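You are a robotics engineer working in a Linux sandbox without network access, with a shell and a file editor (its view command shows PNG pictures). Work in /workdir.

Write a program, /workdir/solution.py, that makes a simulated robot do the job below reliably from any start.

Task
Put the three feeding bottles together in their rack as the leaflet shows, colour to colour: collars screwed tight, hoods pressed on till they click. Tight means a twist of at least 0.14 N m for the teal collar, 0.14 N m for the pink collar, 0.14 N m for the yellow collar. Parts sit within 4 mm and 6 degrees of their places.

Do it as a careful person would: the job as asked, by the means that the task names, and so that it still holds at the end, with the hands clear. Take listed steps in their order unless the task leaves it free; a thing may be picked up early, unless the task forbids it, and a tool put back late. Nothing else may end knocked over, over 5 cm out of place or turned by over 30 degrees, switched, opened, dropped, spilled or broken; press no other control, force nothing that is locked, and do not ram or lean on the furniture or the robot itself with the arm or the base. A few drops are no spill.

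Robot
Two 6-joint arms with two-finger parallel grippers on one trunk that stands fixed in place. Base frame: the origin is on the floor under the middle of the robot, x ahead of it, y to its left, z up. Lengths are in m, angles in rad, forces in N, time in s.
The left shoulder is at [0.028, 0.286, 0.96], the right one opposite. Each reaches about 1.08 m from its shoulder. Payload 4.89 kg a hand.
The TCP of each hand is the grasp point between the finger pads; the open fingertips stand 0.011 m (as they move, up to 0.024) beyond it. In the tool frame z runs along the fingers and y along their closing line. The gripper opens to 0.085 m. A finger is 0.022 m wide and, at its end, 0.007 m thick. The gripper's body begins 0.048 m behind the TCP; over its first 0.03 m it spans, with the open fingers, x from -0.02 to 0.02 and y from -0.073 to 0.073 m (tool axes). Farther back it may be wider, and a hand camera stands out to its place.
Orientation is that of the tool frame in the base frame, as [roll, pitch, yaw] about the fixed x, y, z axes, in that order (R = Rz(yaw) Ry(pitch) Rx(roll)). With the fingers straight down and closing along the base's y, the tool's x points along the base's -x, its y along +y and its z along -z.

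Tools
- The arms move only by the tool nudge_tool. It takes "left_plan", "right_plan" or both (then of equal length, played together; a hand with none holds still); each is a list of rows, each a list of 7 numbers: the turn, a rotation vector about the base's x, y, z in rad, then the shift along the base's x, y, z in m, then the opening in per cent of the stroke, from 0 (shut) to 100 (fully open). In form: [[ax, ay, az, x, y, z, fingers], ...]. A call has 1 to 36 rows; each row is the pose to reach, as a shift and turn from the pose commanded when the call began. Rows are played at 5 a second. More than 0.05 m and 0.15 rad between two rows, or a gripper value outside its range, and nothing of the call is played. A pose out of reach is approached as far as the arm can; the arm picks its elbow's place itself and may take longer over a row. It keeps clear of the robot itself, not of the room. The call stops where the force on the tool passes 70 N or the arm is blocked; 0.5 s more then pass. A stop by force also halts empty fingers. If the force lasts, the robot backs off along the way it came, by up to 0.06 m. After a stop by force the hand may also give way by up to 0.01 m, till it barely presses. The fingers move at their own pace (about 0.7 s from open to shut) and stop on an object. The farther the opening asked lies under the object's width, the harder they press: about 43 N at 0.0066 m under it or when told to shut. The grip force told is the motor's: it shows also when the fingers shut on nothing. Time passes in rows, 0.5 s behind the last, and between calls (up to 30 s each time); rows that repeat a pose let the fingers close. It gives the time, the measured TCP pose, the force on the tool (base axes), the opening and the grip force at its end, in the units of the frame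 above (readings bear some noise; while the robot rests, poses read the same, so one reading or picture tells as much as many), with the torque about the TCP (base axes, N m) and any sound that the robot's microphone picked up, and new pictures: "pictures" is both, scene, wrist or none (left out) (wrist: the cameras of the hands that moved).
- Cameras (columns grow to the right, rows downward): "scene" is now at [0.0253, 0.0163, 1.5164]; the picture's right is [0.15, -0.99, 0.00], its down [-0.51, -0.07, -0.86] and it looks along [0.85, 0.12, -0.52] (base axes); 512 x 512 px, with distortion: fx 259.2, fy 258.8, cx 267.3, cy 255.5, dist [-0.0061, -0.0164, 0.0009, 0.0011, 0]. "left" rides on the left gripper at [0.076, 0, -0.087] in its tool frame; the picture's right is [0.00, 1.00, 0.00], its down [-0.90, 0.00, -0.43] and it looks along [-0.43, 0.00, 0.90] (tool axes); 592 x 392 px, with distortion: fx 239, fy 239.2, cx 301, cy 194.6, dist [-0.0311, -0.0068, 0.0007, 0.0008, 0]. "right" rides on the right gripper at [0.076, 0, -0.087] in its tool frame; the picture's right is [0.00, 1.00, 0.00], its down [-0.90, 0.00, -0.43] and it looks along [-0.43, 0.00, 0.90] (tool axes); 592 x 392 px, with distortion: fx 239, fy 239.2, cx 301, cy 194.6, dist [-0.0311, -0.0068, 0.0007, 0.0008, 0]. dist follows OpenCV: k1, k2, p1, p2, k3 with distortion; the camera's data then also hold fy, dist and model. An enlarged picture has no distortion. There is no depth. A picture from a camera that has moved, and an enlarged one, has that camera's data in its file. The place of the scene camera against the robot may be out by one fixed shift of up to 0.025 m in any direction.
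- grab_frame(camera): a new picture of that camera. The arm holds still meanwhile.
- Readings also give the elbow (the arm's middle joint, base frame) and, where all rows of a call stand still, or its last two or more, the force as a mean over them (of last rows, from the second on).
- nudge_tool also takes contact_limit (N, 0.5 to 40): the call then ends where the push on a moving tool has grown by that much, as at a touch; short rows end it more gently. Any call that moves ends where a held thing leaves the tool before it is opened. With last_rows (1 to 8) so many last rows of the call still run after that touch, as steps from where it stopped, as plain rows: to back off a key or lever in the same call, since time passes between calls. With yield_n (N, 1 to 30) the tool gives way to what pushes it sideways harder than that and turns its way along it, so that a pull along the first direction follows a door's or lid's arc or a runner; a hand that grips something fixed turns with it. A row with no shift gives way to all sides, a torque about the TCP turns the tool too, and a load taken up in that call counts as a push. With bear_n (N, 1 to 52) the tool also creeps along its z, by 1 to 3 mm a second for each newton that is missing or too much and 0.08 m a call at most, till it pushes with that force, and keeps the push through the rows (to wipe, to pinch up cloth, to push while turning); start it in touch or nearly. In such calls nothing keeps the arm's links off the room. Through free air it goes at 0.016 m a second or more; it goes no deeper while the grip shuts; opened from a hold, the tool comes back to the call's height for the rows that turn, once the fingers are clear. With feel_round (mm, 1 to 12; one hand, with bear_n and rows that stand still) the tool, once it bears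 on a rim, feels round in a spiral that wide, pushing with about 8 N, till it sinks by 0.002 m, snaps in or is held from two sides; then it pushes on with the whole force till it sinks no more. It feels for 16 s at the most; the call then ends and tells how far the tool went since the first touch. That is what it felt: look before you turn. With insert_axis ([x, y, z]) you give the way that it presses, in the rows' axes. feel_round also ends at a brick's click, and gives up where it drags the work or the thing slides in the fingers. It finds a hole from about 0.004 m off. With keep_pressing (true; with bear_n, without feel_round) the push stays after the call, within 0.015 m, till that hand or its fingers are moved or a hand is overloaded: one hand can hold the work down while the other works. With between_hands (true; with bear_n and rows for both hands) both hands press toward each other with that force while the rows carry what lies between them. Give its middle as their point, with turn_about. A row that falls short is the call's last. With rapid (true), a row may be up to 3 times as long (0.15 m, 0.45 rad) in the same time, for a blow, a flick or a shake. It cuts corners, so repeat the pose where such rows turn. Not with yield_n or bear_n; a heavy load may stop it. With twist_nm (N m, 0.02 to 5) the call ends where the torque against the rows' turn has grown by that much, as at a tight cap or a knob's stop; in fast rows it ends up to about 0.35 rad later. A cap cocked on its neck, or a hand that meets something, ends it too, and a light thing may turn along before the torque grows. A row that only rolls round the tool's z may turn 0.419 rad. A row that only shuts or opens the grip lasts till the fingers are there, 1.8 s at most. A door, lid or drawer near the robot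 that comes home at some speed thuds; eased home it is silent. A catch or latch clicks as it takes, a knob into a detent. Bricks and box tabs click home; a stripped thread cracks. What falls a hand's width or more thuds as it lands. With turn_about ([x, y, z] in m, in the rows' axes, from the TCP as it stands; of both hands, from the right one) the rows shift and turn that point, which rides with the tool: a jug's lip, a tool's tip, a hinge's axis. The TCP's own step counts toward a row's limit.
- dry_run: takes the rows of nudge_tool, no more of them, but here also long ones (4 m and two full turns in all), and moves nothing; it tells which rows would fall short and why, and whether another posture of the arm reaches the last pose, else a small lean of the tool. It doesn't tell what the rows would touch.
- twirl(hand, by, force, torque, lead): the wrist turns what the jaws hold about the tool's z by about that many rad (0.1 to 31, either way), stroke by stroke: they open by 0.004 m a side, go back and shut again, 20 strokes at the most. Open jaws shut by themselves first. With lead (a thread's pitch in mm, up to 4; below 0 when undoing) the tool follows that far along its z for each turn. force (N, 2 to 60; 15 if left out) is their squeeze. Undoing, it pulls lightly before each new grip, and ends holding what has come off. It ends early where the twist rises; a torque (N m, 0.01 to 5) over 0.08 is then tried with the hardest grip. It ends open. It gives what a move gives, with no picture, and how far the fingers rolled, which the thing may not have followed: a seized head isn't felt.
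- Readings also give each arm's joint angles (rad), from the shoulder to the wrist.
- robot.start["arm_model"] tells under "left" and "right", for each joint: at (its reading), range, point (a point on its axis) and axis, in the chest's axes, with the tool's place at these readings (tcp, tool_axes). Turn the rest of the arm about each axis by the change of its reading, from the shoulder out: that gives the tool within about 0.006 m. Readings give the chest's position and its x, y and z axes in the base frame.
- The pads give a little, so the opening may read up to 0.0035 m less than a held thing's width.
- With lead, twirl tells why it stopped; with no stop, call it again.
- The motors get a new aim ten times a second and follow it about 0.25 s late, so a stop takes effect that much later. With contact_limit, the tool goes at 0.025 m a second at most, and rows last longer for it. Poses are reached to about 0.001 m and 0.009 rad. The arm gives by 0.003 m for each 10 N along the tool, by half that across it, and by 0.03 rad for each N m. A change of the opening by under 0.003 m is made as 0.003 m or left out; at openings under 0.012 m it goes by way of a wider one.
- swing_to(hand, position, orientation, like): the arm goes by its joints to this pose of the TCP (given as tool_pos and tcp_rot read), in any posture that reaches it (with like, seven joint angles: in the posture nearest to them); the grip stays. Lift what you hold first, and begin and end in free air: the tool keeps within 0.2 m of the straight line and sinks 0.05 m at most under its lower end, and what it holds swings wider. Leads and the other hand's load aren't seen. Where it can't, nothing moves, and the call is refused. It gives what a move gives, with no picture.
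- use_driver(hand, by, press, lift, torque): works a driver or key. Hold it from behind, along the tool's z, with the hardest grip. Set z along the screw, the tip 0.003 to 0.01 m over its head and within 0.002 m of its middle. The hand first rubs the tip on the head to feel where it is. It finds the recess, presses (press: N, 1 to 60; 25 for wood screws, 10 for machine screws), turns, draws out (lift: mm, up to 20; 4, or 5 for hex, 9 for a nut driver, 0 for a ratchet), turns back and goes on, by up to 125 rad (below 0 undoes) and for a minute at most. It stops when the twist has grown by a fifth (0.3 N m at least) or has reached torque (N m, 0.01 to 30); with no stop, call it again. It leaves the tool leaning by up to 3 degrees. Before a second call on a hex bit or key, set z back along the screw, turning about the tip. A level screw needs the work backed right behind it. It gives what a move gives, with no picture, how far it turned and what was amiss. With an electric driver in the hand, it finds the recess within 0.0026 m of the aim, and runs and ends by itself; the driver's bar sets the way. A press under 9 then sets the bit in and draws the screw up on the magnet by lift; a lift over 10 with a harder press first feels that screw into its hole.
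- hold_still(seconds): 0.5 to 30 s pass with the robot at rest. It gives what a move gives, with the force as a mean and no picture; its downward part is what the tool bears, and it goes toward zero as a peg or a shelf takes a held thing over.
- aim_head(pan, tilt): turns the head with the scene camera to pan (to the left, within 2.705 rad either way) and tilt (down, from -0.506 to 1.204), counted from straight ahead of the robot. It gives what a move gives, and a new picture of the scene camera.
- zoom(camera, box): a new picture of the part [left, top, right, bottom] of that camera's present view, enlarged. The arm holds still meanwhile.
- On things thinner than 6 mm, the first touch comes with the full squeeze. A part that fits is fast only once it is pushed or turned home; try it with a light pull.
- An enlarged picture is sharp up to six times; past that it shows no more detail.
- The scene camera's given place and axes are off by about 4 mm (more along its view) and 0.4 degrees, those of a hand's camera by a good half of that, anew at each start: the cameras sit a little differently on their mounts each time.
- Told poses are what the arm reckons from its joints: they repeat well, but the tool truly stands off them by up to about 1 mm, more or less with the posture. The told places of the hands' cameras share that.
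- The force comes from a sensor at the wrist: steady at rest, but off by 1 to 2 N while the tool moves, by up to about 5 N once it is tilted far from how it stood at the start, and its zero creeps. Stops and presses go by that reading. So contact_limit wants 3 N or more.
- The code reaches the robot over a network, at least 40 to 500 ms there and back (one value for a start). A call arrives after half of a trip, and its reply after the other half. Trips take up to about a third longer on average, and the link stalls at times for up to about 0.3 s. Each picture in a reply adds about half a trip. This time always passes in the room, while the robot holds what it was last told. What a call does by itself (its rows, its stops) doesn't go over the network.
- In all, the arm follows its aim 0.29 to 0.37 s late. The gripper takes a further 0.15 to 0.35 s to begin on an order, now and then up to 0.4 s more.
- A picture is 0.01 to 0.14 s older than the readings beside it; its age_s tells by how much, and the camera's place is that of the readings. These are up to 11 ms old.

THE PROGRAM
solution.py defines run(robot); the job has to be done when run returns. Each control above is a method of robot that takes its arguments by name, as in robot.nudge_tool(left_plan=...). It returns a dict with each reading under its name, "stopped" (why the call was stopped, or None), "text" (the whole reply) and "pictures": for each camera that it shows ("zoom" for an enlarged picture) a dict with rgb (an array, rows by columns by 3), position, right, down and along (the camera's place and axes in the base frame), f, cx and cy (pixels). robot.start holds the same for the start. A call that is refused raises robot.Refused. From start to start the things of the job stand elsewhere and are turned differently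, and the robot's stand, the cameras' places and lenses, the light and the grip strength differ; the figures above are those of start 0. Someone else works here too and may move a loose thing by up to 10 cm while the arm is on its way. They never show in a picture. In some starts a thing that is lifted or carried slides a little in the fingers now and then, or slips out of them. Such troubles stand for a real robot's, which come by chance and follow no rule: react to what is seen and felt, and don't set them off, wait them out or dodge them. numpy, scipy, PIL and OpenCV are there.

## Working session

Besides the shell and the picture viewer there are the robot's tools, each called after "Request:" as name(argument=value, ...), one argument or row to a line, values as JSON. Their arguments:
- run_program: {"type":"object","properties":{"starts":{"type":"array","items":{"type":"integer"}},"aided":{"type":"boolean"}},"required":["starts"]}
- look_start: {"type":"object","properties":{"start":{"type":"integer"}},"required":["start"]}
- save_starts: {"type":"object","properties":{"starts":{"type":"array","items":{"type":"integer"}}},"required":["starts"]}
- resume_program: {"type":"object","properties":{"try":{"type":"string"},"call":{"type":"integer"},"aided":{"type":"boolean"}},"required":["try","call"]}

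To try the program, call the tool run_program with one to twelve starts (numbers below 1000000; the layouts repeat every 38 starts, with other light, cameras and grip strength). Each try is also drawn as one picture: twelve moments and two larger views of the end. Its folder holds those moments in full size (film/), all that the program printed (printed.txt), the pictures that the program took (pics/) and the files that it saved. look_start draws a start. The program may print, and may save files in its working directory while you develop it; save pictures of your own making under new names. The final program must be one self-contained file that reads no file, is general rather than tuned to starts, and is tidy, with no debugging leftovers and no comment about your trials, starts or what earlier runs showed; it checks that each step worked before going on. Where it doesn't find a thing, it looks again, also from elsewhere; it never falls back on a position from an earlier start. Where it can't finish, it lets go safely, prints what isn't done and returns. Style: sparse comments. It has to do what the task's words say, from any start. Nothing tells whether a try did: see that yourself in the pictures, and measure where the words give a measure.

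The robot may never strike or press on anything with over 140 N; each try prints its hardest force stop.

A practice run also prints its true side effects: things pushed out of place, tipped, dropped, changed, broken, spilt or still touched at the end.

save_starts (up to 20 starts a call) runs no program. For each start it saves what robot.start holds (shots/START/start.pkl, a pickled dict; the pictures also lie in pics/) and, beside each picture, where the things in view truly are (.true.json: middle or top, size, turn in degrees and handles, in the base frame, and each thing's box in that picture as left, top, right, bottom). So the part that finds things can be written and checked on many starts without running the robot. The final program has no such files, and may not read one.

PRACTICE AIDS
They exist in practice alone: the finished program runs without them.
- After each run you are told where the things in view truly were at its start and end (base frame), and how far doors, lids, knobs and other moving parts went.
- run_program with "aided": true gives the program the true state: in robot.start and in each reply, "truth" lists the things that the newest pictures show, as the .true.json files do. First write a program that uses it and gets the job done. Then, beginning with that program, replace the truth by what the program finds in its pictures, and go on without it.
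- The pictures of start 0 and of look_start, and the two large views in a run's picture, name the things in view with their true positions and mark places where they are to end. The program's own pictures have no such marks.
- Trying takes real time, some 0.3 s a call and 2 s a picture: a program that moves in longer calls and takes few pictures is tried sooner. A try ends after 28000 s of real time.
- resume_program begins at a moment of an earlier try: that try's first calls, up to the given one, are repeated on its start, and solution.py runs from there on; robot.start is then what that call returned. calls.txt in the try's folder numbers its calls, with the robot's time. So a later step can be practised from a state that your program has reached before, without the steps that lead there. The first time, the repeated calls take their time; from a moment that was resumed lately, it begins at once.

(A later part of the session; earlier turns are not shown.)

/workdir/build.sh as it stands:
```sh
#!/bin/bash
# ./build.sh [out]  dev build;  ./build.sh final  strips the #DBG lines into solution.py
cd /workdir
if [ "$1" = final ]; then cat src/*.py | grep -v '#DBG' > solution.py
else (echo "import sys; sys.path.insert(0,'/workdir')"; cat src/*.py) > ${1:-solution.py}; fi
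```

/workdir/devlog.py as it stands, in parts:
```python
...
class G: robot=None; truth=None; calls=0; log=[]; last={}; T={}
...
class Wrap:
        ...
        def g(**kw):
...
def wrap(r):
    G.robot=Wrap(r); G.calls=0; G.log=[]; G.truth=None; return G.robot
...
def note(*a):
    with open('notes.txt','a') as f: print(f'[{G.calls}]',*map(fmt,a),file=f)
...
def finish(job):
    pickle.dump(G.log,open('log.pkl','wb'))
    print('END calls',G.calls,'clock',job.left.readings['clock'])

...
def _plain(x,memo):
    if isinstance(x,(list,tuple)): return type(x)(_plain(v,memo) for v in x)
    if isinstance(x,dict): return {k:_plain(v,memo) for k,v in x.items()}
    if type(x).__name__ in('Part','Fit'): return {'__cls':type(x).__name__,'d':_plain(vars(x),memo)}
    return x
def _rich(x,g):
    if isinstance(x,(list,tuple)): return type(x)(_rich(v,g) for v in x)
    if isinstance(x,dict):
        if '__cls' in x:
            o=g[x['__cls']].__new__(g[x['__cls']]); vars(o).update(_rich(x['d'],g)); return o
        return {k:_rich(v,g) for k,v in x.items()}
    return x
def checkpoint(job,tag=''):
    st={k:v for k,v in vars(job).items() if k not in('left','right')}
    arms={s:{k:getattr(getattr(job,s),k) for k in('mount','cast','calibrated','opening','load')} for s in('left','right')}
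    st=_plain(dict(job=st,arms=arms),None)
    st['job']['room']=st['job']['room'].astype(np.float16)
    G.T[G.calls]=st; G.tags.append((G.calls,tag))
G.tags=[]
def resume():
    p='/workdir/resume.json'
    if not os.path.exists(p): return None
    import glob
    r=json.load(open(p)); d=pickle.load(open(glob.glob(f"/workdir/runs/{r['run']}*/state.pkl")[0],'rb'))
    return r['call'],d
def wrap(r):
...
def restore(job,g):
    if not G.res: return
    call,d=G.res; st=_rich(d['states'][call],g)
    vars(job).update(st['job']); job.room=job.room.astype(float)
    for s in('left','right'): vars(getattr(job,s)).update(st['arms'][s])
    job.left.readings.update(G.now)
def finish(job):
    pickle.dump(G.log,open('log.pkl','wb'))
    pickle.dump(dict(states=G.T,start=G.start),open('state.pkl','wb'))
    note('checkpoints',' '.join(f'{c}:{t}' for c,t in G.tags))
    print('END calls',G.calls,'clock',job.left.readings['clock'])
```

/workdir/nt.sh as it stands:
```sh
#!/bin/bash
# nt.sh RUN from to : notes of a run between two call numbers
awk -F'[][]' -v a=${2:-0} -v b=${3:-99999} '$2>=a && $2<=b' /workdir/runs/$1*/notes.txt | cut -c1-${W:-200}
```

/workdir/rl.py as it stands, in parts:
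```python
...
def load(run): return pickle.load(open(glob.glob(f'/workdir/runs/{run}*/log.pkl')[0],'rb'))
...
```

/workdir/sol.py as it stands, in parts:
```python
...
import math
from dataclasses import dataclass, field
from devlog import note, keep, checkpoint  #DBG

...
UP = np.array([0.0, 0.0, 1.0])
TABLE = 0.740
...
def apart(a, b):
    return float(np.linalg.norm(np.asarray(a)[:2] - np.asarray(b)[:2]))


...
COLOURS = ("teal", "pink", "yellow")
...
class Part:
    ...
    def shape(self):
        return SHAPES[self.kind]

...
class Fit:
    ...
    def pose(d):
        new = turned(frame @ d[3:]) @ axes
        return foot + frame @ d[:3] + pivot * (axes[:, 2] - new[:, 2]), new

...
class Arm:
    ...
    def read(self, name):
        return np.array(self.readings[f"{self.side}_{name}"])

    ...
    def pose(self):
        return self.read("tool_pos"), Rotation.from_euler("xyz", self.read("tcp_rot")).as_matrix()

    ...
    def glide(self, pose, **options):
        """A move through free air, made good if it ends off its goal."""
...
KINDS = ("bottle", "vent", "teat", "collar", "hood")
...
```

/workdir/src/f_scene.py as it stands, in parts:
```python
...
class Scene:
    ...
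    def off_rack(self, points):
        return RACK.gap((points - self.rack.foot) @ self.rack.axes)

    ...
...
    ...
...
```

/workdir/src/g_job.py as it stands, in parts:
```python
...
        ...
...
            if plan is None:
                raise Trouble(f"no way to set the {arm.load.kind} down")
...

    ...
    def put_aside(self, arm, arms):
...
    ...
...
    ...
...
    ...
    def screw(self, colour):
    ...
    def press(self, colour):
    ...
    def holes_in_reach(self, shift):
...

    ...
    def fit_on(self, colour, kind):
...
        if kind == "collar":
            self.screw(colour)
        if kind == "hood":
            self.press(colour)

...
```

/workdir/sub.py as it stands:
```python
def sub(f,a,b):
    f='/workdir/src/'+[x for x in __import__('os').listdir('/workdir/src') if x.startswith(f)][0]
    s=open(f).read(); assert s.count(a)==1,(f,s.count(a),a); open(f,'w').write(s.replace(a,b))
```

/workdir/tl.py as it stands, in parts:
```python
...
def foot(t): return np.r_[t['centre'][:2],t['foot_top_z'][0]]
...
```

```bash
        fits = [fit_leaning(view, shape, guess.foot, guess.axes, min(reach, 0.012))] if guess.tilt else []
        if len(tilts) or not guess.tilt:
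            fits.append(fit_standing(view, shape, guess.spot, reach, depth if arm.calibrated else 0.01))
        if len(tilts):
            fits.append(fit_lying(view, kind, guess.spot, reach, tilts))
        fit = max(fits, key=lambda fit: fit.score * painted(view, kind, fit.foot, fit.axes)
                  + (0 if not lean(fit.axes) else -0.15 if lean(fit.axes) < 0.15 else -0.05))
        shares = view.paint(kind, fit.foot, fit.axes)
        colour = max(shares, key=shares.get, default=None)
        least = (GOOD_TILTED_FIT if lean(fit.axes) else GOOD_FIT)[kind] * (0.8 if near else 1)
        good = fit.score > least and fit.shown > (0.35 if near else 0.5)
        if colour and not near:
            good = good and shares[colour] > (0.3 if kind == "bottle" else 0.4 if lean(fit.axes) else 0.5)
        keep("inspect", arm, view, kind, guess.foot, fit, good, shares, axes=guess.axes, tilts=tilts, reach=reach, rivals=[(round(f.score, 2), round(lean(f.axes), 2)) for f in fits])  #DBG
        return Sighting(Part(kind, colour, fit.foot, fit.axes), view, fit) if good else None

    def settled(self, part):
        """A seen part, with an upright one set exactly on the floor that it stands on."""
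        if not part.tilt and (part.foot[2] < TABLE + 0.016):
            part.foot = self.floor(part.foot)
        return part

    def calibrate(self, arm, wide):
        """Learn how the camera sits on the hand, by looking at one part from several sides."""
        options = [(kind, self.floor(foot)) for kind in ("vent", "collar", "teat")
                   for foot, _ in likely_spots(wide, kind, 0.7)]
        for kind, foot in sorted(options, key=lambda option: apart(option[1], arm.root))[:3]:
            sightings = []
            for angles in ((0, 0), (1.3, 0), (-1.3, 0), (0, 0.45, 0.3)):
                pose = self.look_pose(arm, foot + 0.015 * UP, *angles)
                if pose:
                    self.travel(arm, *pose)
                    seen = self.inspect(arm, Part(kind, None, foot))
                    if not seen:
                        break
                    foot = self.floor(seen.part.foot)
                    sightings.append((seen.view, seen.fit))
            if len(sightings) < 3:
                continue
            mount, _ = solve_mount(sightings, arm.mount, foot[2])
            sightings = [(view, fit_standing(view, SHAPES[kind], foot, 0.008, 0.002)) for view, _ in sightings]
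            mount, miss = solve_mount(sightings, mount, foot[2])
            note("mount", arm.side, kind, len(sightings), np.round(mount * 1e3, 1), round(miss * 1e3, 2))  #DBG
            if miss < 0.0005:
                arm.mount, arm.calibrated = mount, True
                return

    def set_rack(self, fit):
        """Take a new pose of the rack, and with it of what stands in it."""
        before = {colour: self.hole(colour) for colour in COLOURS if self.stacks[colour]}
        self.rack = fit
        for colour, hole in before.items():
            if apart(hole, self.hole(colour)) > 0.002:
                for part in self.stacks[colour]:
                    part.foot[:2] = self.hole(colour)[:2]

    def find_trays(self, wide):
        wood, shown = bare_wood(wide, TRAY.height)
        for foot, angle, merit in likely_slabs(np.where(shown, ~wood, 0.5), TRAY, 3):
            fit = fit_slab(wide, TRAY, foot, angle, 0.003)
            if merit > 0.5: note("tray", np.round(fit.foot * 1e3), round(angle, 2), round(merit, 2), round(fit.score, 2), round(fit.shown, 2))  #DBG
            if merit > 0.6 and fit.shown > 0.6:
                rivals = [tray for tray in self.trays if apart(tray.foot, foot) < 0.2]
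                if all(apart(tray.foot, wide.at) > apart(fit.foot, wide.at) - 0.1 for tray in rivals):
                    self.trays = [tray for tray in self.trays if tray not in rivals] + [fit]

    def find_rack(self, arm, wide):
        """Look where the picture suggests, then where the rack was last seen."""
        guesses = [(foot, angle) for foot, angle, _ in likely_racks(wide)]
        guesses += [(self.rack.foot, bearing_of(self.rack.axes[:, 0]))] if self.rack else []
        for foot, angle in guesses:
            view = arm.zoom(foot + RACK.contour(None)[0] @ turned(angle * UP).T)
            fit = fit_rack(view, foot, angle, 0.009, 3)
            keep("rack", arm, view, "rack", foot, fit, bool(fit), {})  #DBG
            if fit and fit.shown > 0.6:
                self.set_rack(fit)
                return True
        return False

    def enter(self, seen):
        """Count a seen part among the loose ones, if it is one that is missing."""
        if not seen:
            return False
        part, missing = self.settled(seen.part), self.missing(seen.part.kind)
        twin = any(np.linalg.norm(part.middle - other.middle) < 0.02 for other in self.loose)
        if twin or not (part.colour in missing if part.kind in CODED else missing):
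            return False
        self.loose.append(part)
        return True

    def find_upright(self, arm, wide):
        for kind in ("collar", "vent", "teat", "bottle", "hood"):
            misses = 0
            for foot, _ in likely_spots(wide, kind, 0.24 if kind == "bottle" else 0.4) if self.missing(kind) else ():
                taken = any(apart(part.middle, foot) < 0.035 for part in self.standing())
                if self.missing(kind) and misses < 5 and not taken and not (self.rack and self.off_rack(foot) < 0.01):
                    misses += not self.enter(self.inspect(arm, Part(kind, None, self.floor(foot))))

    def survey(self):
        """Find the rack, the trays and the upright loose parts anew; gives the wide pictures."""
        self.loose, rack_seen, wides = [], False, []
        votes = np.zeros(FIELD.shape[:2])
        for stations in STATIONS:
            for side, x, y in stations:
                arm = getattr(self, side)
                pose = vec(x, y, TABLE + 0.31), tool_axes(0, 0.15 * (x > 0.85))
                self.travel(arm, *pose, None if arm.load else STROKE)
                wide = arm.picture()
                if not arm.calibrated:
                    arm.cast = wide.cast = colour_cast(wide)
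                    self.find_trays(wide)
                    self.calibrate(arm, wide)
                    self.travel(arm, *pose)
                    wide = arm.picture()
                self.find_trays(wide)
                if arm is self.left and (not rack_seen or apart(self.rack.foot, wide.at) < 0.2):
                    rack_seen = self.find_rack(arm, wide) or rack_seen
                self.find_upright(arm, wide)
                wood, shown = bare_wood(wide)
                votes += 2 * wood - shown * 1.0
                wides.append(wide)
            if rack_seen and not any(self.missing(kind) for kind in KINDS):
                break
        self.room = ndimage.distance_transform_edt(ndimage.median_filter(votes, 3) > 0) * CELL
        note("survey", {k: self.missing(k) for k in KINDS if self.missing(k)}, len(self.trays), rack_seen)  #DBG
        if not rack_seen:
            raise Trouble("the rack is not in sight")
        return wides

    def find_fallen(self, kind, wides):
        """Search the table and the rack's top for parts of a kind that rest in any way."""
        ground = (self.room > 0.006) | (self.off_trays(FIELD) < 0.01) | (self.off_rack(FIELD) < 0.01)
        region, rests, spots, tried = ndimage.maximum_filter(ground, 25), SHAPES[kind].rests, [], []
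        for wide in wides:
            for part in self.standing():
                wide.hide(part.hull())
            spots += likely_spots(wide, kind, 0.3, rests, self.missing(kind), region)
        for spot, merit in sorted(spots, key=lambda option: -option[1]):
            if not self.missing(kind) or len(tried) == 8:
                return
            if any(apart(spot, other) < 0.025 for other in tried + [part.spot for part in self.loose]):
                continue
            tried.append(spot)
            note("fallen?", kind, np.round(spot, 3), round(merit, 2))  #DBG
            arm = min(self.arms, key=lambda arm: apart(arm.root, spot))
            if self.look_pose(arm, spot + 0.025 * UP, slant=0.3):
                self.look_at(arm, spot + 0.025 * UP, 0.3)
                floors = [self.floor(spot)] + [spot + RACK.height * UP] * bool(self.off_rack(spot) < 0.02)
                seen = [self.inspect(arm, Part(kind, None, floor), 0.02 + SHAPES[kind].height / 6,
                                     tilts=(0.35, *rests[1:])) for floor in floors]
                self.enter(max(filter(None, seen), key=lambda seen: seen.fit.score, default=None))

    def seat(self, colour, kind):
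        """A part as it would sit in its place."""
        under = self.stacks[colour][:KINDS.index(kind)]
        middle = under[-1].foot if under else self.hole(colour)
        return Part(kind, colour, vec(middle[0], middle[1], TABLE + HANDLING[kind].seat))

    def is_seated(self, colour, kind):
        seat = self.seat(colour, kind)
        seen = self.inspect(self.left, seat, 0.005, self.stacks[colour], depth=0.006)
        note("   seated", seen and np.round((seen.part.foot - seat.foot) * 1e3, 1))  #DBG
        return bool(seen and seen.fit.score > SEATED_FIT and apart(seen.part.foot, seat.foot) < 0.004
                    and seen.part.foot[2] < seat.foot[2] + 0.003 and (kind not in CODED or seen.part.colour == colour))

    def take_stock(self, colour):
        """See what stands in one of the rack's holes; a part that sits askew on it counts as loose."""
        stack = self.stacks[colour]
        self.look_at(self.left, self.hole(colour) + 0.11 * UP, 0.3)
        for index, kind in reversed(list(enumerate(KINDS))):
            if self.is_seated(colour, kind):
                for lower in KINDS[len(stack):index + 1]:
                    stack.append(self.seat(colour, lower))
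                return
            known = len(stack) >= index
            del stack[index:]
            if known and self.missing(kind) and self.enter(self.inspect(
                    self.left, self.seat(colour, kind), 0.015, stack, depth=0.012, tilts=(0.2, 0.4, 0.6))):
                return

    def look_around(self):
        """Account for every part."""
        wides = self.survey()
        if any(self.stacks.values()) or self.missing("bottle"):
            for colour in COLOURS:
                self.take_stock(colour)
        for kind in KINDS:
            if self.missing(kind):
                self.find_fallen(kind, wides)
        note("stock", [len(s) for s in self.stacks.values()], {k: self.missing(k) for k in KINDS if self.missing(k)})  #DBG
E
cat > src/g_job.py <<'E'


# ---------------------------------------------------------------- moving parts

PLAY = 0.013
SWINGS = np.radians(np.arange(-105, 106, 15))
PITCH_RANGE = (-1.05, 0.7)
UPRIGHT_ENOUGH = 0.6


@dataclass
class Plan:
    cost: float
    at: np.ndarray
    axes: np.ndarray
    gap: float = 0.0


def upright_pitch(axis):
    """The hand's pitch that makes this direction of the tool frame point up."""
    return math.atan2(-axis[0], -axis[2])


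def best_rest(kind, pitch):
    """For a load that is upright at a pitch of the hand: the least tilt it can be left at, and the pitch for that."""
    for rest in SHAPES[kind].rests:
        wanted = pitch - math.copysign(rest, pitch)
        possible = float(np.clip(wanted, *PITCH_RANGE))
        if abs(wanted - possible) <= (0.2 if rest else HANDLING[kind].rights):
            return rest, possible
    return np.pi, float(np.clip(pitch, *PITCH_RANGE))


class Handler(Scene):
    def best_plan(self, arm, plans, opening, skip):
        """The cheapest of some plans that is in reach, counting how near it comes to the neighbours."""
        points = hand_points(opening)
        for plan in plans:
            plan.gap = self.clearance(plan.at + points @ plan.axes.T, skip)
            plan.cost += np.interp(plan.gap, (-0.02, 0.001, 0.003, 0.008, 0.02), (20, 3, 0.8, 0.1, 0))
        for plan in sorted(plans, key=lambda plan: plan.cost):
            joints = arm.wrist(plan.at, plan.axes)
            if joints is not None and arm.reaches(plan.at + UP * self.headroom(arm, plan.at, plan.axes), plan.axes):
                if self.clearance(joints - 0.08 * UP) > 0.06:
                    return plan
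        return None

    def grips_along(self, arm, part, most_tilt):
        grip, plans = HANDLING[part.kind].along, []
        leaning = turned(part.tilt * unit(np.cross(UP, part.axes[:, 2])))
        for swing, tilt, (rank, tips) in itertools.product(SWINGS, np.arange(0, most_tilt + 0.01, 0.1),
                                                           enumerate(grip.levels)):
            if not tilt or abs(swing) < 1.1:
                axes = leaning @ tool_axes(arm.outward(part.foot) + swing, tilt)
                at = part.foot + part.axes[:, 2] * (tips + 0.011 * math.sin(tilt)) - axes[:, 2] * fingertip(grip.width)
                plans.append(Plan(0.12 * abs(swing) + 1.5 * tilt + 0.3 * rank, at, axes))
        return plans

    def grips_across(self, arm, part):
        """Grips on a fallen part; the cheap ones let the wrist turn it upright, or toward that."""
        grip, axis, plans = HANDLING[part.kind].across, part.axes[:, 2], []
        outward, points = arm.outward(part.middle), hand_points(grip.width + PLAY)
        swings = SWINGS if part.tilt > 2.95 else [wrapped(bearing_of(way * axis) - outward) for way in (1, -1)]
        for swing, pitch, roll, level, depth in itertools.product(swings, np.linspace(*PITCH_RANGE, 15),
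                                                                  (0, -0.3, 0.3), grip.levels, (0.01, 0.005)):
            if abs(swing) > 2.5 or (roll and part.tilt > 2.95):
                continue
            axes = turned(roll * axis) @ tool_axes(outward + swing, pitch)
            at = part.foot + level * axis - axes[:, 2] * (fingertip(grip.width) - depth)
            upright = upright_pitch(axis @ axes)
            rest, release = best_rest(part.kind, upright)
            spare = abs(abs(upright - release) - rest)
            low = at + points @ axes.T
            low = low[low[:, 2] < TABLE + 0.09]
            unknown = (self.room[cells_of(low)] == 0) & (self.off_trays(low) > 0.02) & (self.off_rack(low) > 0.02)
            plans.append(Plan(1.5 * rest + 0.5 * spare + 0.12 * abs(swing) + abs(roll) + 40 * (0.01 - depth)
                              + 0.4 * ((pitch + 0.15) ** 2 + (release + 0.15) ** 2)
                              + 0.01 * (unknown & (part.gap(low) > 0.02)).sum(), at, axes))
        return plans

    def plan_grip(self, arm, part, most_tilt=0.8):
        """The best pose of the hand on a part, or None; and the grip that goes with it."""
        along = part.tilt < UPRIGHT_ENOUGH
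        grip = HANDLING[part.kind].along if along else HANDLING[part.kind].across
        plans = self.grips_along(arm, part, most_tilt) if along else self.grips_across(arm, part)
        # The way up is planned as if the part were held already.
        arm.load = part.moved(-plans[0].at @ plans[0].axes, plans[0].axes.T)
        plan = self.best_plan(arm, plans, grip.width + PLAY, [part])
        arm.load = None
        return plan, grip

    def plan_release(self, arm, spot, skip=(), pitch=None):
        """A pose of the hand that sets its load on a spot: upright, or as it comes with a given pitch of the hand."""
        up, plans = arm.load.axes[:, 2], []
        side = unit(vec(0, 1, 0) - up[1] * up)
        facing = np.array([np.cross(side, up), side, up]) if pitch is None else tool_axes(0, pitch)
        for swing in SWINGS:
            axes = turned((arm.outward(spot) + swing) * UP) @ facing
            at = spot - arm.load.moved(np.zeros(3), axes).spot
            lowest = (at + hand_points(arm.grip.width) @ axes.T)[:, 2].min()
            plans.append(Plan(0.12 * abs(swing), at + UP * max(0, self.floor(spot)[2] + 0.002 - lowest), axes))
        return self.best_plan(arm, plans, arm.grip.width + PLAY, skip)

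    def confirm(self, arm, part, near=False):
        """Make sure that a loose part is still there, and how; gives how far its place had to be corrected."""
        if near:
            seen = self.inspect(arm, part, 0.005, [part], near)
        else:
            seen = self.inspect(arm, part, 0.015, [part], tilts=(0.35, *part.shape.rests[1:]))
        if not seen or not (near or seen.part.colour == part.colour):
            raise Trouble(f"the {part.kind} is no longer where it was")
        before, now = part.middle, self.settled(seen.part)
        part.foot, part.axes = now.foot, now.axes
        return part.middle - before

    def pick(self, arm, part):
        self.look_at(arm, part.middle, 0.4 if part.kind == "bottle" else 0.2)
        self.confirm(arm, part)
        plan, grip = self.plan_grip(arm, part)
        if plan is None:
            raise Trouble(f"the {part.kind} is out of reach")
        if part.tilt < UPRIGHT_ENOUGH:
            hover = part.axes[:, 2] * (part.shape.height + 0.012 - grip.levels[0])
        else:
            hover = UP * (part.top + 0.012 - (plan.at + plan.axes[:, 2] * fingertip(grip.width))[2])
        self.travel(arm, plan.at + hover, plan.axes, grip.width + PLAY)
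        if arm.feel(plan.at + self.confirm(arm, part, near=True)) > 0.003:
            raise Trouble(f"something is in the way of gripping the {part.kind}")
        self.confirm(arm, part, near=True)
        arm.jaws(grip.shut)
        note("grip", part.kind, "tilt %.2f cost %.1f gap %.0f swing %.1f pitch %.2f" % (part.tilt, plan.cost, plan.gap * 1e3, arm.swing(*arm.pose), upright_pitch(plan.axes[2])), arm)  #DBG
        if part.kind not in SOFT and abs(arm.width - grip.width + 0.001) > 0.003:
            arm.jaws(grip.width + PLAY)
            raise Trouble(f"the fingers missed the {part.kind}")
        at, axes = arm.pose
        arm.grip, arm.load = grip, Part(part.kind, part.colour, (part.foot - at) @ axes * vec(1, 0, 1),
                                        tool_axes(0, upright_pitch(part.axes[:, 2] @ axes)).T)
        self.loose.remove(part)
        arm.glide(at + 0.03 * UP, step=0.006, rest=0)
        self.rise(arm)

    def lower(self, arm, spot, skip=(), pitch=None):
        """Bring the load down on a spot by feel and let it go there; gives it, or None if it sticks on the way."""
        def planned():
            plan = self.plan_release(arm, spot, skip, pitch)
            if plan is None:
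                raise Trouble(f"no way to set the {arm.load.kind} down")
            return plan.at, plan.axes

        handling = HANDLING[arm.load.kind]
        at, axes = planned()
        self.travel(arm, at + handling.entry * UP, axes)
        if arm.check_load() > 0.001:
            at, axes = planned()
        arm.glide((at + handling.entry * UP, axes), step=0.01) if apart(at, arm.pose[0]) > 0.0005 else None
        arm.feel(at - 0.001 * UP)
        short = arm.pose[0][2] - at[2]
        note("lower", arm.load.kind, "short %.1f" % (short * 1e3), arm)  #DBG
        if short > handling.short:
            arm.glide(at + handling.entry * UP, step=0.01)
            return None
        part, arm.load = arm.load.moved(*arm.pose), None
        arm.jaws(arm.grip.width + PLAY)
        return part

    def free_spots(self, arms, size):
        """Bare places that these arms reach with ease, the best first; on a tray nothing can roll away."""
        on_tray = -self.off_trays(FIELD) - 0.006
        room = np.min([np.maximum(self.room, on_tray), self.off_rack(FIELD)]
                      + [part.gap(FIELD) for part in self.standing()], 0)
        way = np.array([np.linalg.norm((FIELD - arm.root)[..., :2], axis=-1) for arm in arms])
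        merit = (np.minimum(room, 0.075) + 0.02 * (on_tray > 0) - 0.02 * way.max(0)
                 - 0.5 * np.maximum(np.abs(way - 0.7).max(0) - 0.12, 0))
        return [self.floor(FIELD[cell]) for cell in peaks(np.where(room > size + 0.008, merit, -1), 21, -1)[:8]]

    def put_aside(self, arm, arms):
        """Set the load down where these arms reach it, as near to upright as the wrist can turn it."""
        arm.check_load()
        kind, shape = arm.load.kind, arm.load.shape
        upright = upright_pitch(arm.load.axes[:, 2])
        rest, pitch = best_rest(kind, upright)
        pitch = None if pitch == upright else pitch
        spots = self.free_spots(arms, max(shape.radius, shape.height / 2 * bool(rest)))
        plans = [(self.plan_release(arm, spot, (), pitch), spot) for spot in spots]
        spots = [(plan.cost + 0.3 * rank, spot) for rank, (plan, spot) in enumerate(plans) if plan]
        for _, spot in sorted(spots, key=lambda option: option[0])[:3]:
            note("aside", kind, np.round(spot, 3), "upright at %.2f rest %.2f" % (upright, rest), pitch)  #DBG
            part = self.lower(arm, spot, (), pitch)
            if part:
                self.loose.append(part if rest else Part(kind, part.colour, spot))
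                self.rise(arm)
                return self.loose[-1]
        raise Trouble(f"no free place for the {kind}")

    def hand_for(self, part):
        if part.tilt < UPRIGHT_ENOUGH:
            plan, _ = self.plan_grip(self.left, part, 0.3)
            awkward = plan is None or plan.gap < 0.002
            return self.right if awkward and self.plan_grip(self.right, part)[0] else self.left
        plans = [self.plan_grip(arm, part)[0] for arm in self.arms]
        costs = [plan.cost if plan else np.inf for plan in plans]
        return self.right if costs[1] + 0.5 < costs[0] else self.left

    def fetch(self, kind, colour):
        """Get a part upright into the left hand."""
        parts = [part for part in self.loose if part.kind == kind and (kind not in CODED or part.colour == colour)]
        if not parts:
            raise Trouble(f"no {kind} is in sight")
        # What lies on the rack comes first, as it may be in the way.
        part = min(parts, key=lambda part: apart(part.foot, self.left.root) - (self.off_rack(part.middle) < 0))
        arm = self.hand_for(part)
        for _ in range(5):
            self.pick(arm, part)
            if arm is self.left and arm.grip is HANDLING[kind].along:
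                return
            part = self.put_aside(arm, {arm, self.left})
            arm = self.hand_for(part) if part.tilt else self.left
        raise Trouble(f"the {kind} won't stand up")

    def let_go(self, arm):
        """Set down whatever the hand holds, where it is if need be, and take the hand away."""
        if arm.load:
            try:
                self.put_aside(arm, [arm])
            except Trouble:
                if arm.load:
                    at, axes = arm.pose
                    arm.feel(at - UP * (arm.load.moved(at, axes).spot[2] - TABLE))
                    arm.load = None
                    arm.jaws(arm.grip.width + PLAY)
        self.park(arm)


# ---------------------------------------------------------------- the job

ON_LEDGE, TIGHT_SEAT, LEAD = 0.0365, 0.090, 0.0035 / math.tau
TIGHT_TWIST, MOST_TWIST = 0.2, 0.3
HOOD_HEIGHT = 0.0445
ATTEMPTS = 6


class Job(Handler):
    def __init__(self, robot):
        super().__init__(robot)
        self.rack_shift = np.zeros(3)

    def sight_top(self, colour):
        """Look anew at what the next part goes onto: a hole of the rack, or the top of a stack."""
        arm, stack = self.left, self.stacks[colour]
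        if not stack:
            hole = self.hole(colour) + RACK.height * UP
            self.look_at(arm, hole)
            view = self.close_up(arm, hole + ring(0.045, 0)[0])
            fit = fit_rack(view, self.rack.foot, bearing_of(self.rack.axes[:, 0]), 0.006, 1)
            keep("rack", arm, view, "rack", self.rack.foot, fit, bool(fit), {})  #DBG
            if not fit:
                raise Trouble("the rack is no longer where it was")
            self.set_rack(fit)
            return
        top = stack[-1]
        self.look_at(arm, top.middle)
        seen = self.inspect(arm, top, 0.008, stack, near=True)
        if not seen:
            raise Trouble(f"the {colour} bottle is no longer as it was")
        top.foot[:2] = seen.part.foot[:2]

    def add(self, colour, kind):
        arm, stack = self.left, self.stacks[colour]
        self.fetch(kind, colour)
        arm.sounds = ""
        for _ in range(3):
            self.sight_top(colour)
            arm.check_load()
            seat = self.seat(colour, kind)
            if self.lower(arm, seat.foot, stack):
                break
        else:
            raise Trouble(f"the {kind} won't go on")
        stack.append(seat)
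        self.rise(arm)
        if not self.is_seated(colour, kind):
            stack.pop()
            raise Trouble(f"the {kind} isn't seen in its place")

    def grip_ledge(self, collar, bearing):
        """Shut the fingers on the collar's narrow top, with their tips on the ledge below it."""
        arm = self.left
        for _ in range(3):
            arm.glide((collar.foot + ON_LEDGE * UP, tool_axes(bearing)), turn=0.3, step=0.004)
            arm.jaws(0.04)
            width = arm.width
            if 0.045 < width < 0.052:
                if arm.read("ft_force")[2] > 3:
                    collar.foot[2] = arm.pose[0][2] - ON_LEDGE
                return
            note("ledge missed", arm)  #DBG
            arm.jaws(0.062)
            collar.foot[2] += 0.003 if width > 0.05 else -0.003
        raise Trouble("the fingers missed the collar's ledge")

    def stroke(self, collar, angle, push, turn):
        """Press a collar down, which holds its bottle fast in the rack, and turn it; gives the twist and the turn."""
        arm = self.left
        try:
            self.grip_ledge(collar, angle / 2)
            (at, axes), rest = arm.pose, arm.read("ft_torque")[2]
            stopped = arm.move(*[at] * 5, (at, turned(-angle * UP) @ axes), turn=turn, rest=0,
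                               bear_n=push, twist_nm=MOST_TWIST)["stopped"]
            twist = MOST_TWIST if stopped and "torque" in stopped else arm.read("ft_torque")[2] - rest
            gone = -rotvec_of(arm.pose[1] @ axes.T)[2]
            note("stroke", push, "twist %.2f gone %.2f z0 %.1f" % (twist, gone, at[2] * 1e3), (stopped or "")[8:17], arm)  #DBG
        finally:
            arm.jaws(0.062)
        collar.foot[2] = max(TABLE + TIGHT_SEAT, collar.foot[2] - gone * LEAD)
        return twist, gone

    def screw(self, colour):
        arm, stack = self.left, self.stacks[colour]
        collar = stack[-1]
        self.sight_top(colour)
        self.travel(arm, collar.foot + UP * 0.06, tool_axes(1.1), 0.062)
        for _ in range(8):
            if self.stroke(collar, 2.2, 15, 0.2)[0] > 0.1 and collar.foot[2] < TABLE + TIGHT_SEAT + 0.002:
                break
        for push in (30, 30, 30, 40, 40, 50):
            twist, gone = self.stroke(collar, 0.6, push, 0.025)
            if twist > TIGHT_TWIST and (gone < 0.15 or twist < MOST_TWIST):
                break
        else:
            raise Trouble("the collar won't come tight")
        self.rise(arm)
        seen = self.inspect(arm, collar, 0.004, stack, near=True, depth=0.006)
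        if not seen or seen.part.foot[2] > TABLE + TIGHT_SEAT + 0.003:
            raise Trouble("the collar is fast but not down")
        collar.foot, collar.fast = np.r_[seen.part.foot[:2], TABLE + TIGHT_SEAT], True

    def press(self, colour):
        def clicked():
            return "snap" in arm.sounds or "click" in arm.sounds

        arm, hood = self.left, self.stacks[colour][-1]
        top = hood.foot + UP * (HOOD_HEIGHT + fingertip(0))
        self.travel(arm, top + 0.012 * UP, tool_axes(arm.outward(top)), 0)
        if not 0.002 < arm.feel(top - 0.006 * UP, 3) < 0.012:
            raise Trouble("the hood isn't felt where it belongs")
        note("hood touch", arm)  #DBG
        for push in (15, 25, 35, 45, 52):
            if not clicked():
                arm.move(rest=8, bear_n=push, keep_pressing=True)
                note("press", push, arm, arm.sounds)  #DBG
        hood.fast, arm.sounds = clicked(), ""
        arm.glide(top + 0.03 * UP, step=0.01)
        if not hood.fast:
            raise Trouble("the hood didn't click")

    def holes_in_reach(self, shift):
        return all(self.left.reaches(self.hole(c) + shift + 0.2 * UP, tool_axes(0), 0.012) for c in COLOURS)

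    def follow_rack(self, shift):
        """Find the rack after sliding it, and keep count of how far it has been slid."""
        before = self.rack.foot
        self.set_rack(replace(self.rack, foot=before + shift))
        self.rack_shift += shift
        self.look_at(self.left, self.rack.foot + 0.1 * UP, 0.3)
        if not self.find_rack(self.left, self.left.picture()):
            raise Trouble("the rack is not in sight")
        self.rack_shift += self.rack.foot - before - shift
        note("rack shift", np.round(self.rack_shift * 1e3))  #DBG

    def draw_rack_in(self):
        """Slide the empty rack along the table until the hand can work upright over each hole."""
        arm, rack = self.left, self.rack
        border, options = rack.foot + RACK.contour(None, 0.004)[0] @ rack.axes.T, []
        for axis, sign in itertools.product((0, 1), (-1, 1)):
            way = sign * rack.axes[:, axis]
            far = next((d for d in np.arange(0.01, 0.16, 0.005) if self.holes_in_reach(d * way)), None)
            if far:
                fresh = border[self.off_rack(border + far * way) > 0.02] + far * way
                options.append(((self.room[cells_of(fresh)] == 0).any() + far + 0.03 * axis, far, way, axis))
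        if not options:
            raise Trouble("the rack is out of reach")
        _, far, way, axis = min(options, key=lambda option: option[0])
        hole = rack.foot + (0.085 * way if axis == 0 else 0) + 0.013 * UP
        bearing = arm.outward(hole) + wrapped(4 * (bearing_of(way) - arm.outward(hole))) / 4
        axes = tool_axes(bearing, 0 if arm.reaches(hole + 0.15 * UP, tool_axes(bearing)) else 0.25)
        at = hole - axes[:, 2] * fingertip(0)
        self.travel(arm, at + 0.025 * UP, axes, 0)
        if arm.feel(at) > 0.004:
            raise Trouble("the fingers missed the rack's hole")
        arm.move(at + (far + 0.018) * way, step=0.005, contact_limit=20)
        note("drag", far, arm)  #DBG
        arm.glide(arm.pose[0] - 0.012 * way)
        self.follow_rack(far * way)

    def push_rack_back(self):
        arm, rack = self.left, self.rack
        local = self.rack_shift @ rack.axes
        axis = int(np.abs(local).argmax())
        way, far = -np.sign(local[axis]) * rack.axes[:, axis], abs(local[axis])
        axes = tool_axes(bearing_of(way), 0.45)
        wall = rack.foot - way * (RACK.half[axis] + 0.011) + 0.013 * UP - axes[:, 2] * fingertip(0.03)
        self.travel(arm, wall - 0.02 * way, axes, 0.03)
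        arm.move(wall + far * way, step=0.005, contact_limit=20)
        note("push", arm)  #DBG
        arm.glide(arm.pose[0] - 0.03 * way)
        self.follow_rack(far * way)

    def fit_on(self, colour, kind):
        if len(self.stacks[colour]) == KINDS.index(kind):
            self.add(colour, kind)
        if kind == "collar":
            self.screw(colour)
        if kind == "hood":
            self.press(colour)

    def check_all(self):
        for colour in COLOURS:
            self.take_stock(colour)

    def is_done(self, colour, kind):
        stack, index = self.stacks[colour], KINDS.index(kind)
        return len(stack) > index and (stack[index].fast or kind not in ("collar", "hood"))

    def steps_left(self):
        """What remains to be done, in the leaflet's order: for each step its name, method and arguments."""
        steps = []
        if self.rack and not any(self.stacks.values()) and not self.holes_in_reach(np.zeros(3)):
            steps.append(("drawing the rack in", self.draw_rack_in, ()))
        steps += [(f"{kind} of the {colour} set", self.fit_on, (colour, kind))
                  for kind, colour in itertools.product(KINDS, COLOURS) if not self.is_done(colour, kind)]
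        if not self.checked:
            steps.append(("last check", self.check_all, ()))
        if np.linalg.norm(self.rack_shift) > 0.02:
            steps.append(("pushing the rack back", self.push_rack_back, ()))
        return steps
E
```

```text
(no output)
```

```bash
cd /workdir && python3 - <<'E'
from sub import sub
s=open('src/g_job.py').read()
a=s.index('    def fit_on(')
s=s[:a]+'''    def fit_on(self, colour, kind):
        self.checked = False
        if len(self.stacks[colour]) == KINDS.index(kind):
            self.add(colour, kind)
        if kind == "collar":
            self.screw(colour)
        if kind == "hood":
            self.press(colour)

    def check_all(self):
        for colour in COLOURS:
            self.take_stock(colour)
        self.checked = True

    def start_afresh(self):
        for arm in self.arms:
            if arm.load:
                self.put_aside(arm, [arm])
        self.look_around()

    def is_done(self, colour, kind):
        stack, index = self.stacks[colour], KINDS.index(kind)
        return len(stack) > index and (stack[index].fast or kind not in ("collar", "hood"))

    def steps_left(self):
        """What remains to be done, in the leaflet's order: each step's name, action and whether it can be begun."""
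        steps = []
        if self.rack and not any(self.stacks.values()) and not self.holes_in_reach(np.zeros(3)):
            steps.append(("drawing the rack in", self.draw_rack_in, True))
        for (index, kind), colour in itertools.product(enumerate(KINDS), COLOURS):
            if not self.is_done(colour, kind):
                steps.append((f"the {colour} set's {kind}", partial(self.fit_on, colour, kind),
                              not index or self.is_done(colour, KINDS[index - 1])))
        if not self.checked:
            steps.append(("the last check", self.check_all, True))
        if np.linalg.norm(self.rack_shift) > 0.02:
            steps.append(("pushing the rack back", self.push_rack_back, True))
        return steps

    def work(self):
        """Take step after step; after any trouble, empty the hands and look at everything again."""
        tries, sure = Counter(), False
        sure = devlog.sure()  #DBG
        while True:
            steps = self.steps_left() if sure else [("looking around", self.start_afresh, True)]
            name, action = next(((name, action) for name, action, ready in steps if ready and tries[name] < ATTEMPTS),
                                (None, None))
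            if not action:
                return
            tries[name] += 1
            checkpoint(self, name.replace("the ", "").replace(" set's ", "-") * sure)  #DBG
            try:
                action()
                tries["looking around"], sure = 0, True
            except (Trouble, ValueError) as trouble:
                print(f"Trouble with {name}: {trouble}")
                note("TROUBLE", name, trouble, devlog.where(trouble))  #DBG
                sure = False


def run(robot):
    robot = devlog.wrap(robot)  #DBG
    job = Job(robot)
    devlog.restore(job, globals())  #DBG
    try:
        job.work()
    except devlog.Enough: return devlog.finish(job)  #DBG
    finally:
        for arm in job.arms:
            if devlog.G.calls >= devlog.G.until: break  #DBG
            try:
                job.let_go(arm)
            except Trouble as trouble:
                print(f"Trouble with clearing the {arm.side} hand: {trouble}")
    devlog.finish(job)  #DBG
    left = [name for name, _, _ in job.steps_left()]
    print("Not done: " + ", ".join(left) if left else "The three bottles are put together.")
'''
open('src/g_job.py','w').write(s)
sub('g_','''        self.rack_shift = np.zeros(3)
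''','''        self.rack_shift, self.checked = np.zeros(3), False
''')
sub('g_','''            at, axes = planned()
        arm.glide((at + handling.entry * UP, axes), step=0.01) if apart(at, arm.pose[0]) > 0.0005 else None
''','''            at, axes = planned()
        arm.glide((at + handling.entry * UP, axes), step=0.01)
''')
sub('f_','''        if not part.tilt and (part.foot[2] < TABLE + 0.016):''','''        if not part.tilt and part.foot[2] < TABLE + 0.016 and not (self.rack and self.off_rack(part.foot) < 0):''')
sub('a_','''from dataclasses import dataclass, field
''','''from collections import Counter
from dataclasses import dataclass, field, replace
from functools import partial
import devlog  #DBG
''')
d=open('devlog.py').read()
d=d.replace("if k not in('left','right')}","if k not in('left','right','arms')}").replace("'opening','load')}","'opening','load','grip')}").replace("in('Part','Fit')","in('Part','Fit','Grip')")
d=d.replace("call,d=G.res; st=_rich(d['states'][call],g)","call,d=G.res; R=json.load(open('/workdir/resume.json')); st=_rich(d['states'][R.get('state',call)],g)")
d=d.replace("job.room=job.room.astype(float)","job.room=job.room.astype(float); job.room=np.pad(job.room,((0,0),(0,g['FIELD'].shape[1]-job.room.shape[1])))")
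d+='''
def sure(): return bool(G.res) and 'state' not in json.load(open('/workdir/resume.json'))
def where(e):
    import traceback
    return '' if type(e).__name__=='Trouble' else traceback.format_exc()
'''
d=d.replace("G.T[G.calls]=st; G.tags.append((G.calls,tag))","G.T[G.calls]=st; G.tags.append((G.calls,tag and ''.join(w[0] for w in tag.replace('-',' ').split()[::-1])))")
open('devlog.py','w').write(d)
E
./build.sh sol.py; python3 -c "import sol"; grep checkpoints runs/024_start13/notes.txt; sed -n 96,101p runs/024_start13/calls.txt | cut -c1-150
echo '{"run":"024_start13","call":98,"state":88,"until":260,"cap":900}' > resume.json; ./build.sh
```

```text
[325] checkpoints 48:bt 68:bp 88:by
96 136.0 s nudge_tool
97 137.9 s nudge_tool
98 139.7 s nudge_tool
99 143.6 s nudge_tool
100 147.3 s nudge_tool
101 147.3 s grab_frame
```

Request:
resume_program(
  try="024_start13",
  call=98,
  aided=true,
)

```text
start 13: the program ran to its end; ended at 416 s after 162 calls; force stops 0; side effects: none; picture: runs/026_start13/film.png
truly, at the start (base frame, m): bottle rack middle [0.854, 0.325, 0.754], turned 16.0 degrees; teal feeding bottle middle [0.882, 0.613, 0.791], turned 34.0 degrees; air vent middle [0.837, 0.711, 0.76], turned 9.0 degrees; bottle teat middle [0.771, 0.201, 0.76], turned -73.0 degrees; pink feeding bottle middle [0.873, 0.519, 0.791], turned -75.0 degrees; air vent middle [0.785, 0.605, 0.76], turned -90.0 degrees; bottle teat middle [0.768, 0.06, 0.764], turned -4.0 degrees; yellow feeding bottle middle [0.905, 0.69, 0.791], turned -90.0 degrees; air vent middle [0.785, 0.52, 0.76], turned -90.0 degrees; bottle teat middle [0.768, -0.089, 0.764], turned -87.0 degrees; teal collar middle [0.848, -0.085, 0.755], turned -87.0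 degrees; bottle hood middle [0.919, 0.089, 0.767], turned -87.0 degrees; pink collar middle [0.84, 0.085, 0.755], turned -87.0 degrees; bottle hood middle [0.924, 0.004, 0.767], turned -87.0 degrees; yellow collar middle [0.844, 0.0, 0.755], turned -87.0 degrees; bottle hood middle [0.928, -0.081, 0.767], turned -87.0 degrees
truly, at the end (base frame, m): bottle rack middle [0.854, 0.325, 0.754], turned 16.0 degrees; teal feeding bottle middle [0.771, 0.3, 0.793], turned -4.0 degrees; air vent middle [0.825, 0.706, 0.76], turned 16.0 degrees; bottle teat middle [0.771, 0.201, 0.76], turned -73.0 degrees; pink feeding bottle middle [0.853, 0.324, 0.793], turned -88.0 degrees; air vent middle [0.785, 0.605, 0.76], turned -90.0 degrees; bottle teat middle [0.768, 0.06, 0.764], turned -4.0 degrees; yellow feeding bottle middle [0.917, 0.884, 0.766], turned -120.0 degrees; air vent middle [0.785, 0.52, 0.76], turned -90.0 degrees; bottle teat middle [0.768, -0.089, 0.764], turned -87.0 degrees; teal collar middle [0.848, -0.085, 0.755], turned -87.0 degrees; bottle hood middle [0.919, 0.089, 0.767], turned -87.0 degrees; pink collar middle [0.84, 0.085, 0.755], turned -87.0 degrees; bottle hood middle [0.924, 0.004, 0.767], turned -87.0 degrees; yellow collar middle [0.844, 0.0, 0.755], turned -87.0 degrees; bottle hood middle [0.928, -0.081, 0.767], turned -87.0 degrees
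Trouble with the teal set's bottle: no bottle is in sight
END calls 260 clock 414.2
```

```bash
cd /workdir && W=150 ./nt.sh 026_start13 140 215 | grep -v "tray \[" | cut -c1-140 | head -70
```

```text
[140] inspect R bottle NO [790.4   4.8 744.2] s0.34 v1.00 lean0 p0.05 FALSE
[146] inspect L collar NO [1070.1  805.5  740. ] s0.16 v1.00 lean0 y1.00 FALSE
[147] inspect L collar NO [1098.   814.9  739.9] s0.22 v0.87 lean0 y0.80 FALSE
[148] inspect L collar NO [1069.4  841.8  740.1] s0.19 v0.57 lean0 y0.83 FALSE
[149] inspect L bottle NO [1017.2  786.4  740.2] s0.18 v0.82 lean0  FALSE
[150] inspect L bottle NO [809.7 157.2 739.8] s0.24 v0.72 lean0 p0.36 FALSE
[153] inspect L bottle NO [814.5 -48.9 744. ] s0.25 v0.66 lean0 t0.55 FALSE
[154] inspect L bottle NO [1044.   834.8  740.2] s0.17 v0.46 lean0 y0.56 FALSE
[155] inspect L bottle NO [789.1  97.9 744.1] s0.32 v1.00 lean0  FALSE
[156] inspect L bottle NO [723.2  76.  744.1] s0.22 v1.00 lean0  FALSE
[159] rack L rack NO  
[160] rack L rack NO  
[161] rack L rack NO  
[162] inspect L collar NO [1064.7  887.5  739.9] s0.22 v1.00 lean0 y1.00 FALSE
[163] inspect L bottle NO [833.8  34.1 744. ] s0.21 v1.00 lean0 t0.02 y0.11 FALSE
[164] inspect L bottle NO [829.4 136.6 743.9] s0.21 v0.95 lean0  FALSE
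[165] inspect L bottle NO [1024.1  820.3  739.8] s0.15 v1.00 lean0 y0.41 FALSE
[166] inspect L bottle NO [1093.5  827.9  740.2] s0.17 v1.00 lean0 y0.30 FALSE
[167] inspect L bottle NO [1045.1  935.3  740. ] s0.22 v0.38 lean0 y0.11 FALSE
[167] survey {'bottle': ['yellow'], 'collar': ['yellow']} 2 True
[169] inspect L hood NO [769.4 296.3 840.7] s0.29 v1.00 lean0  FALSE
[169]    seated None
[170] inspect L collar NO [772.5 301.1 829.6] s0.41 v1.00 lean0  FALSE
[170]    seated None
[171] inspect L teat NO [771.8 300.9 838.9] s0.87 v1.00 lean0  FALSE
[171]    seated None
[172] inspect L vent NO [771.4 300.9 819.2] s0.78 v1.00 lean0  FALSE
[172]    seated None
[173] inspect L bottle NO [772.1 300.8 744.1] s0.84 v1.00 lean0  err 1.1 0.8 -1.4 t0
[173]    seated None
[174] inspect L bottle NO [772.1 300.7 744.1] s0.81 v1.00 lean0  err 1.1 0.7 -1.4 t0
[176] inspect L hood NO [851.3 320.8 845.1] s0.27 v1.00 lean0  FALSE
[176]    seated None
[177] inspect L collar NO [850.6 321.2 829.1] s0.42 v1.00 lean0  FALSE
[177]    seated None
[178] inspect L teat NO [853.5 324.8 838.2] s0.85 v1.00 lean0  FALSE
[178]    seated None
[179] inspect L vent NO [853.1 324.8 818.8] s0.75 v1.00 lean0  FALSE
[179]    seated None
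[180] inspect L bottle ok [853.7 324.7 744. ] s0.87 v1.00 lean0 p0.47 err 0.7 0.7 -1.5 t0
[180]    seated [-0.  -0.6 -2. ]
[182] inspect L hood NO [932.7 344.8 852.9] s0.19 v1.00 lean0  FALSE
[182]    seated None
[183] inspect L collar NO [927.9 344.3 840.7] s0.25 v1.00 lean0 y0.04 FALSE
[183]    seated None
[184] inspect L teat NO [930.8 344.  841.7] s0.24 v1.00 lean0 a0.23 FALSE
[184]    seated None
[185] inspect L vent NO [933.1 346.1 822.8] s0.27 v1.00 lean0  FALSE
[185]    seated None
[186] inspect L bottle NO [935.7 348.1 751.5] s0.22 v0.99 lean0  FALSE
[186]    seated None
[187] inspect L bottle NO [928.5 349.6 733.7] s0.22 v1.00 lean0  FALSE
[187] fallen? bottle [0.912 0.876 0.74 ] 0.64
[189] inspect L bottle ok [958.2 860.2 767.5] s0.53 v1.00 lean91 y0.65 err 0.1 0.1 1.1 t90
[189] fallen? bottle [0.771 0.297 0.74 ] 0.52
[191] inspect L bottle NO [792.  290.5 748. ] s0.51 v1.00 lean18 t0.10 err 7.6 -2.7 0.1 t0
[192] inspect L bottle NO [772.1 300.3 862.7] s0.41 v1.00 lean179  err 0.5 0.7 22.2 t0
[192] fallen? bottle [1.092 0.777 0.74 ] 0.44
[194] inspect L bottle NO [1112.5  849.2  769.3] s0.17 v1.00 lean92 y0.42 FALSE
[194] fallen? bottle [1.044 0.771 0.74 ] 0.43
[196] inspect L bottle NO [1075.6  849.3  768.8] s0.18 v1.00 lean92 y0.50 FALSE
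[196] fallen? bottle [0.996 0.819 0.74 ] 0.42
[198] inspect L bottle NO [991.4 850.4 767.6] s0.43 v1.00 lean90  FALSE
[198] fallen? bottle [0.774 0.333 0.74 ] 0.41
[200] inspect L bottle NO [773.5 298.6 740.4] s0.41 v1.00 lean0  err 2.5 -1.4 -5.1 t0
[201] inspect L bottle NO [773.8 298.7 863.1] s0.55 v0.98 lean180  err 3.1 -1.4 22.6 t0
[201] fallen? bottle [0.786 0.264 0.74 ] 0.4
[203] inspect L bottle NO [768.7 301.1 835.3] s0.63 v1.00 lean179  err -1.3 1.5 -5.2 t0
[204] inspect L bottle NO [823.6 304.7 798.9] s0.48 v1.00 lean94 t0.06 err 7.2 -8.7 2.6 t0
[204] fallen? bottle [0.864 0.    0.74 ] 0.36
```

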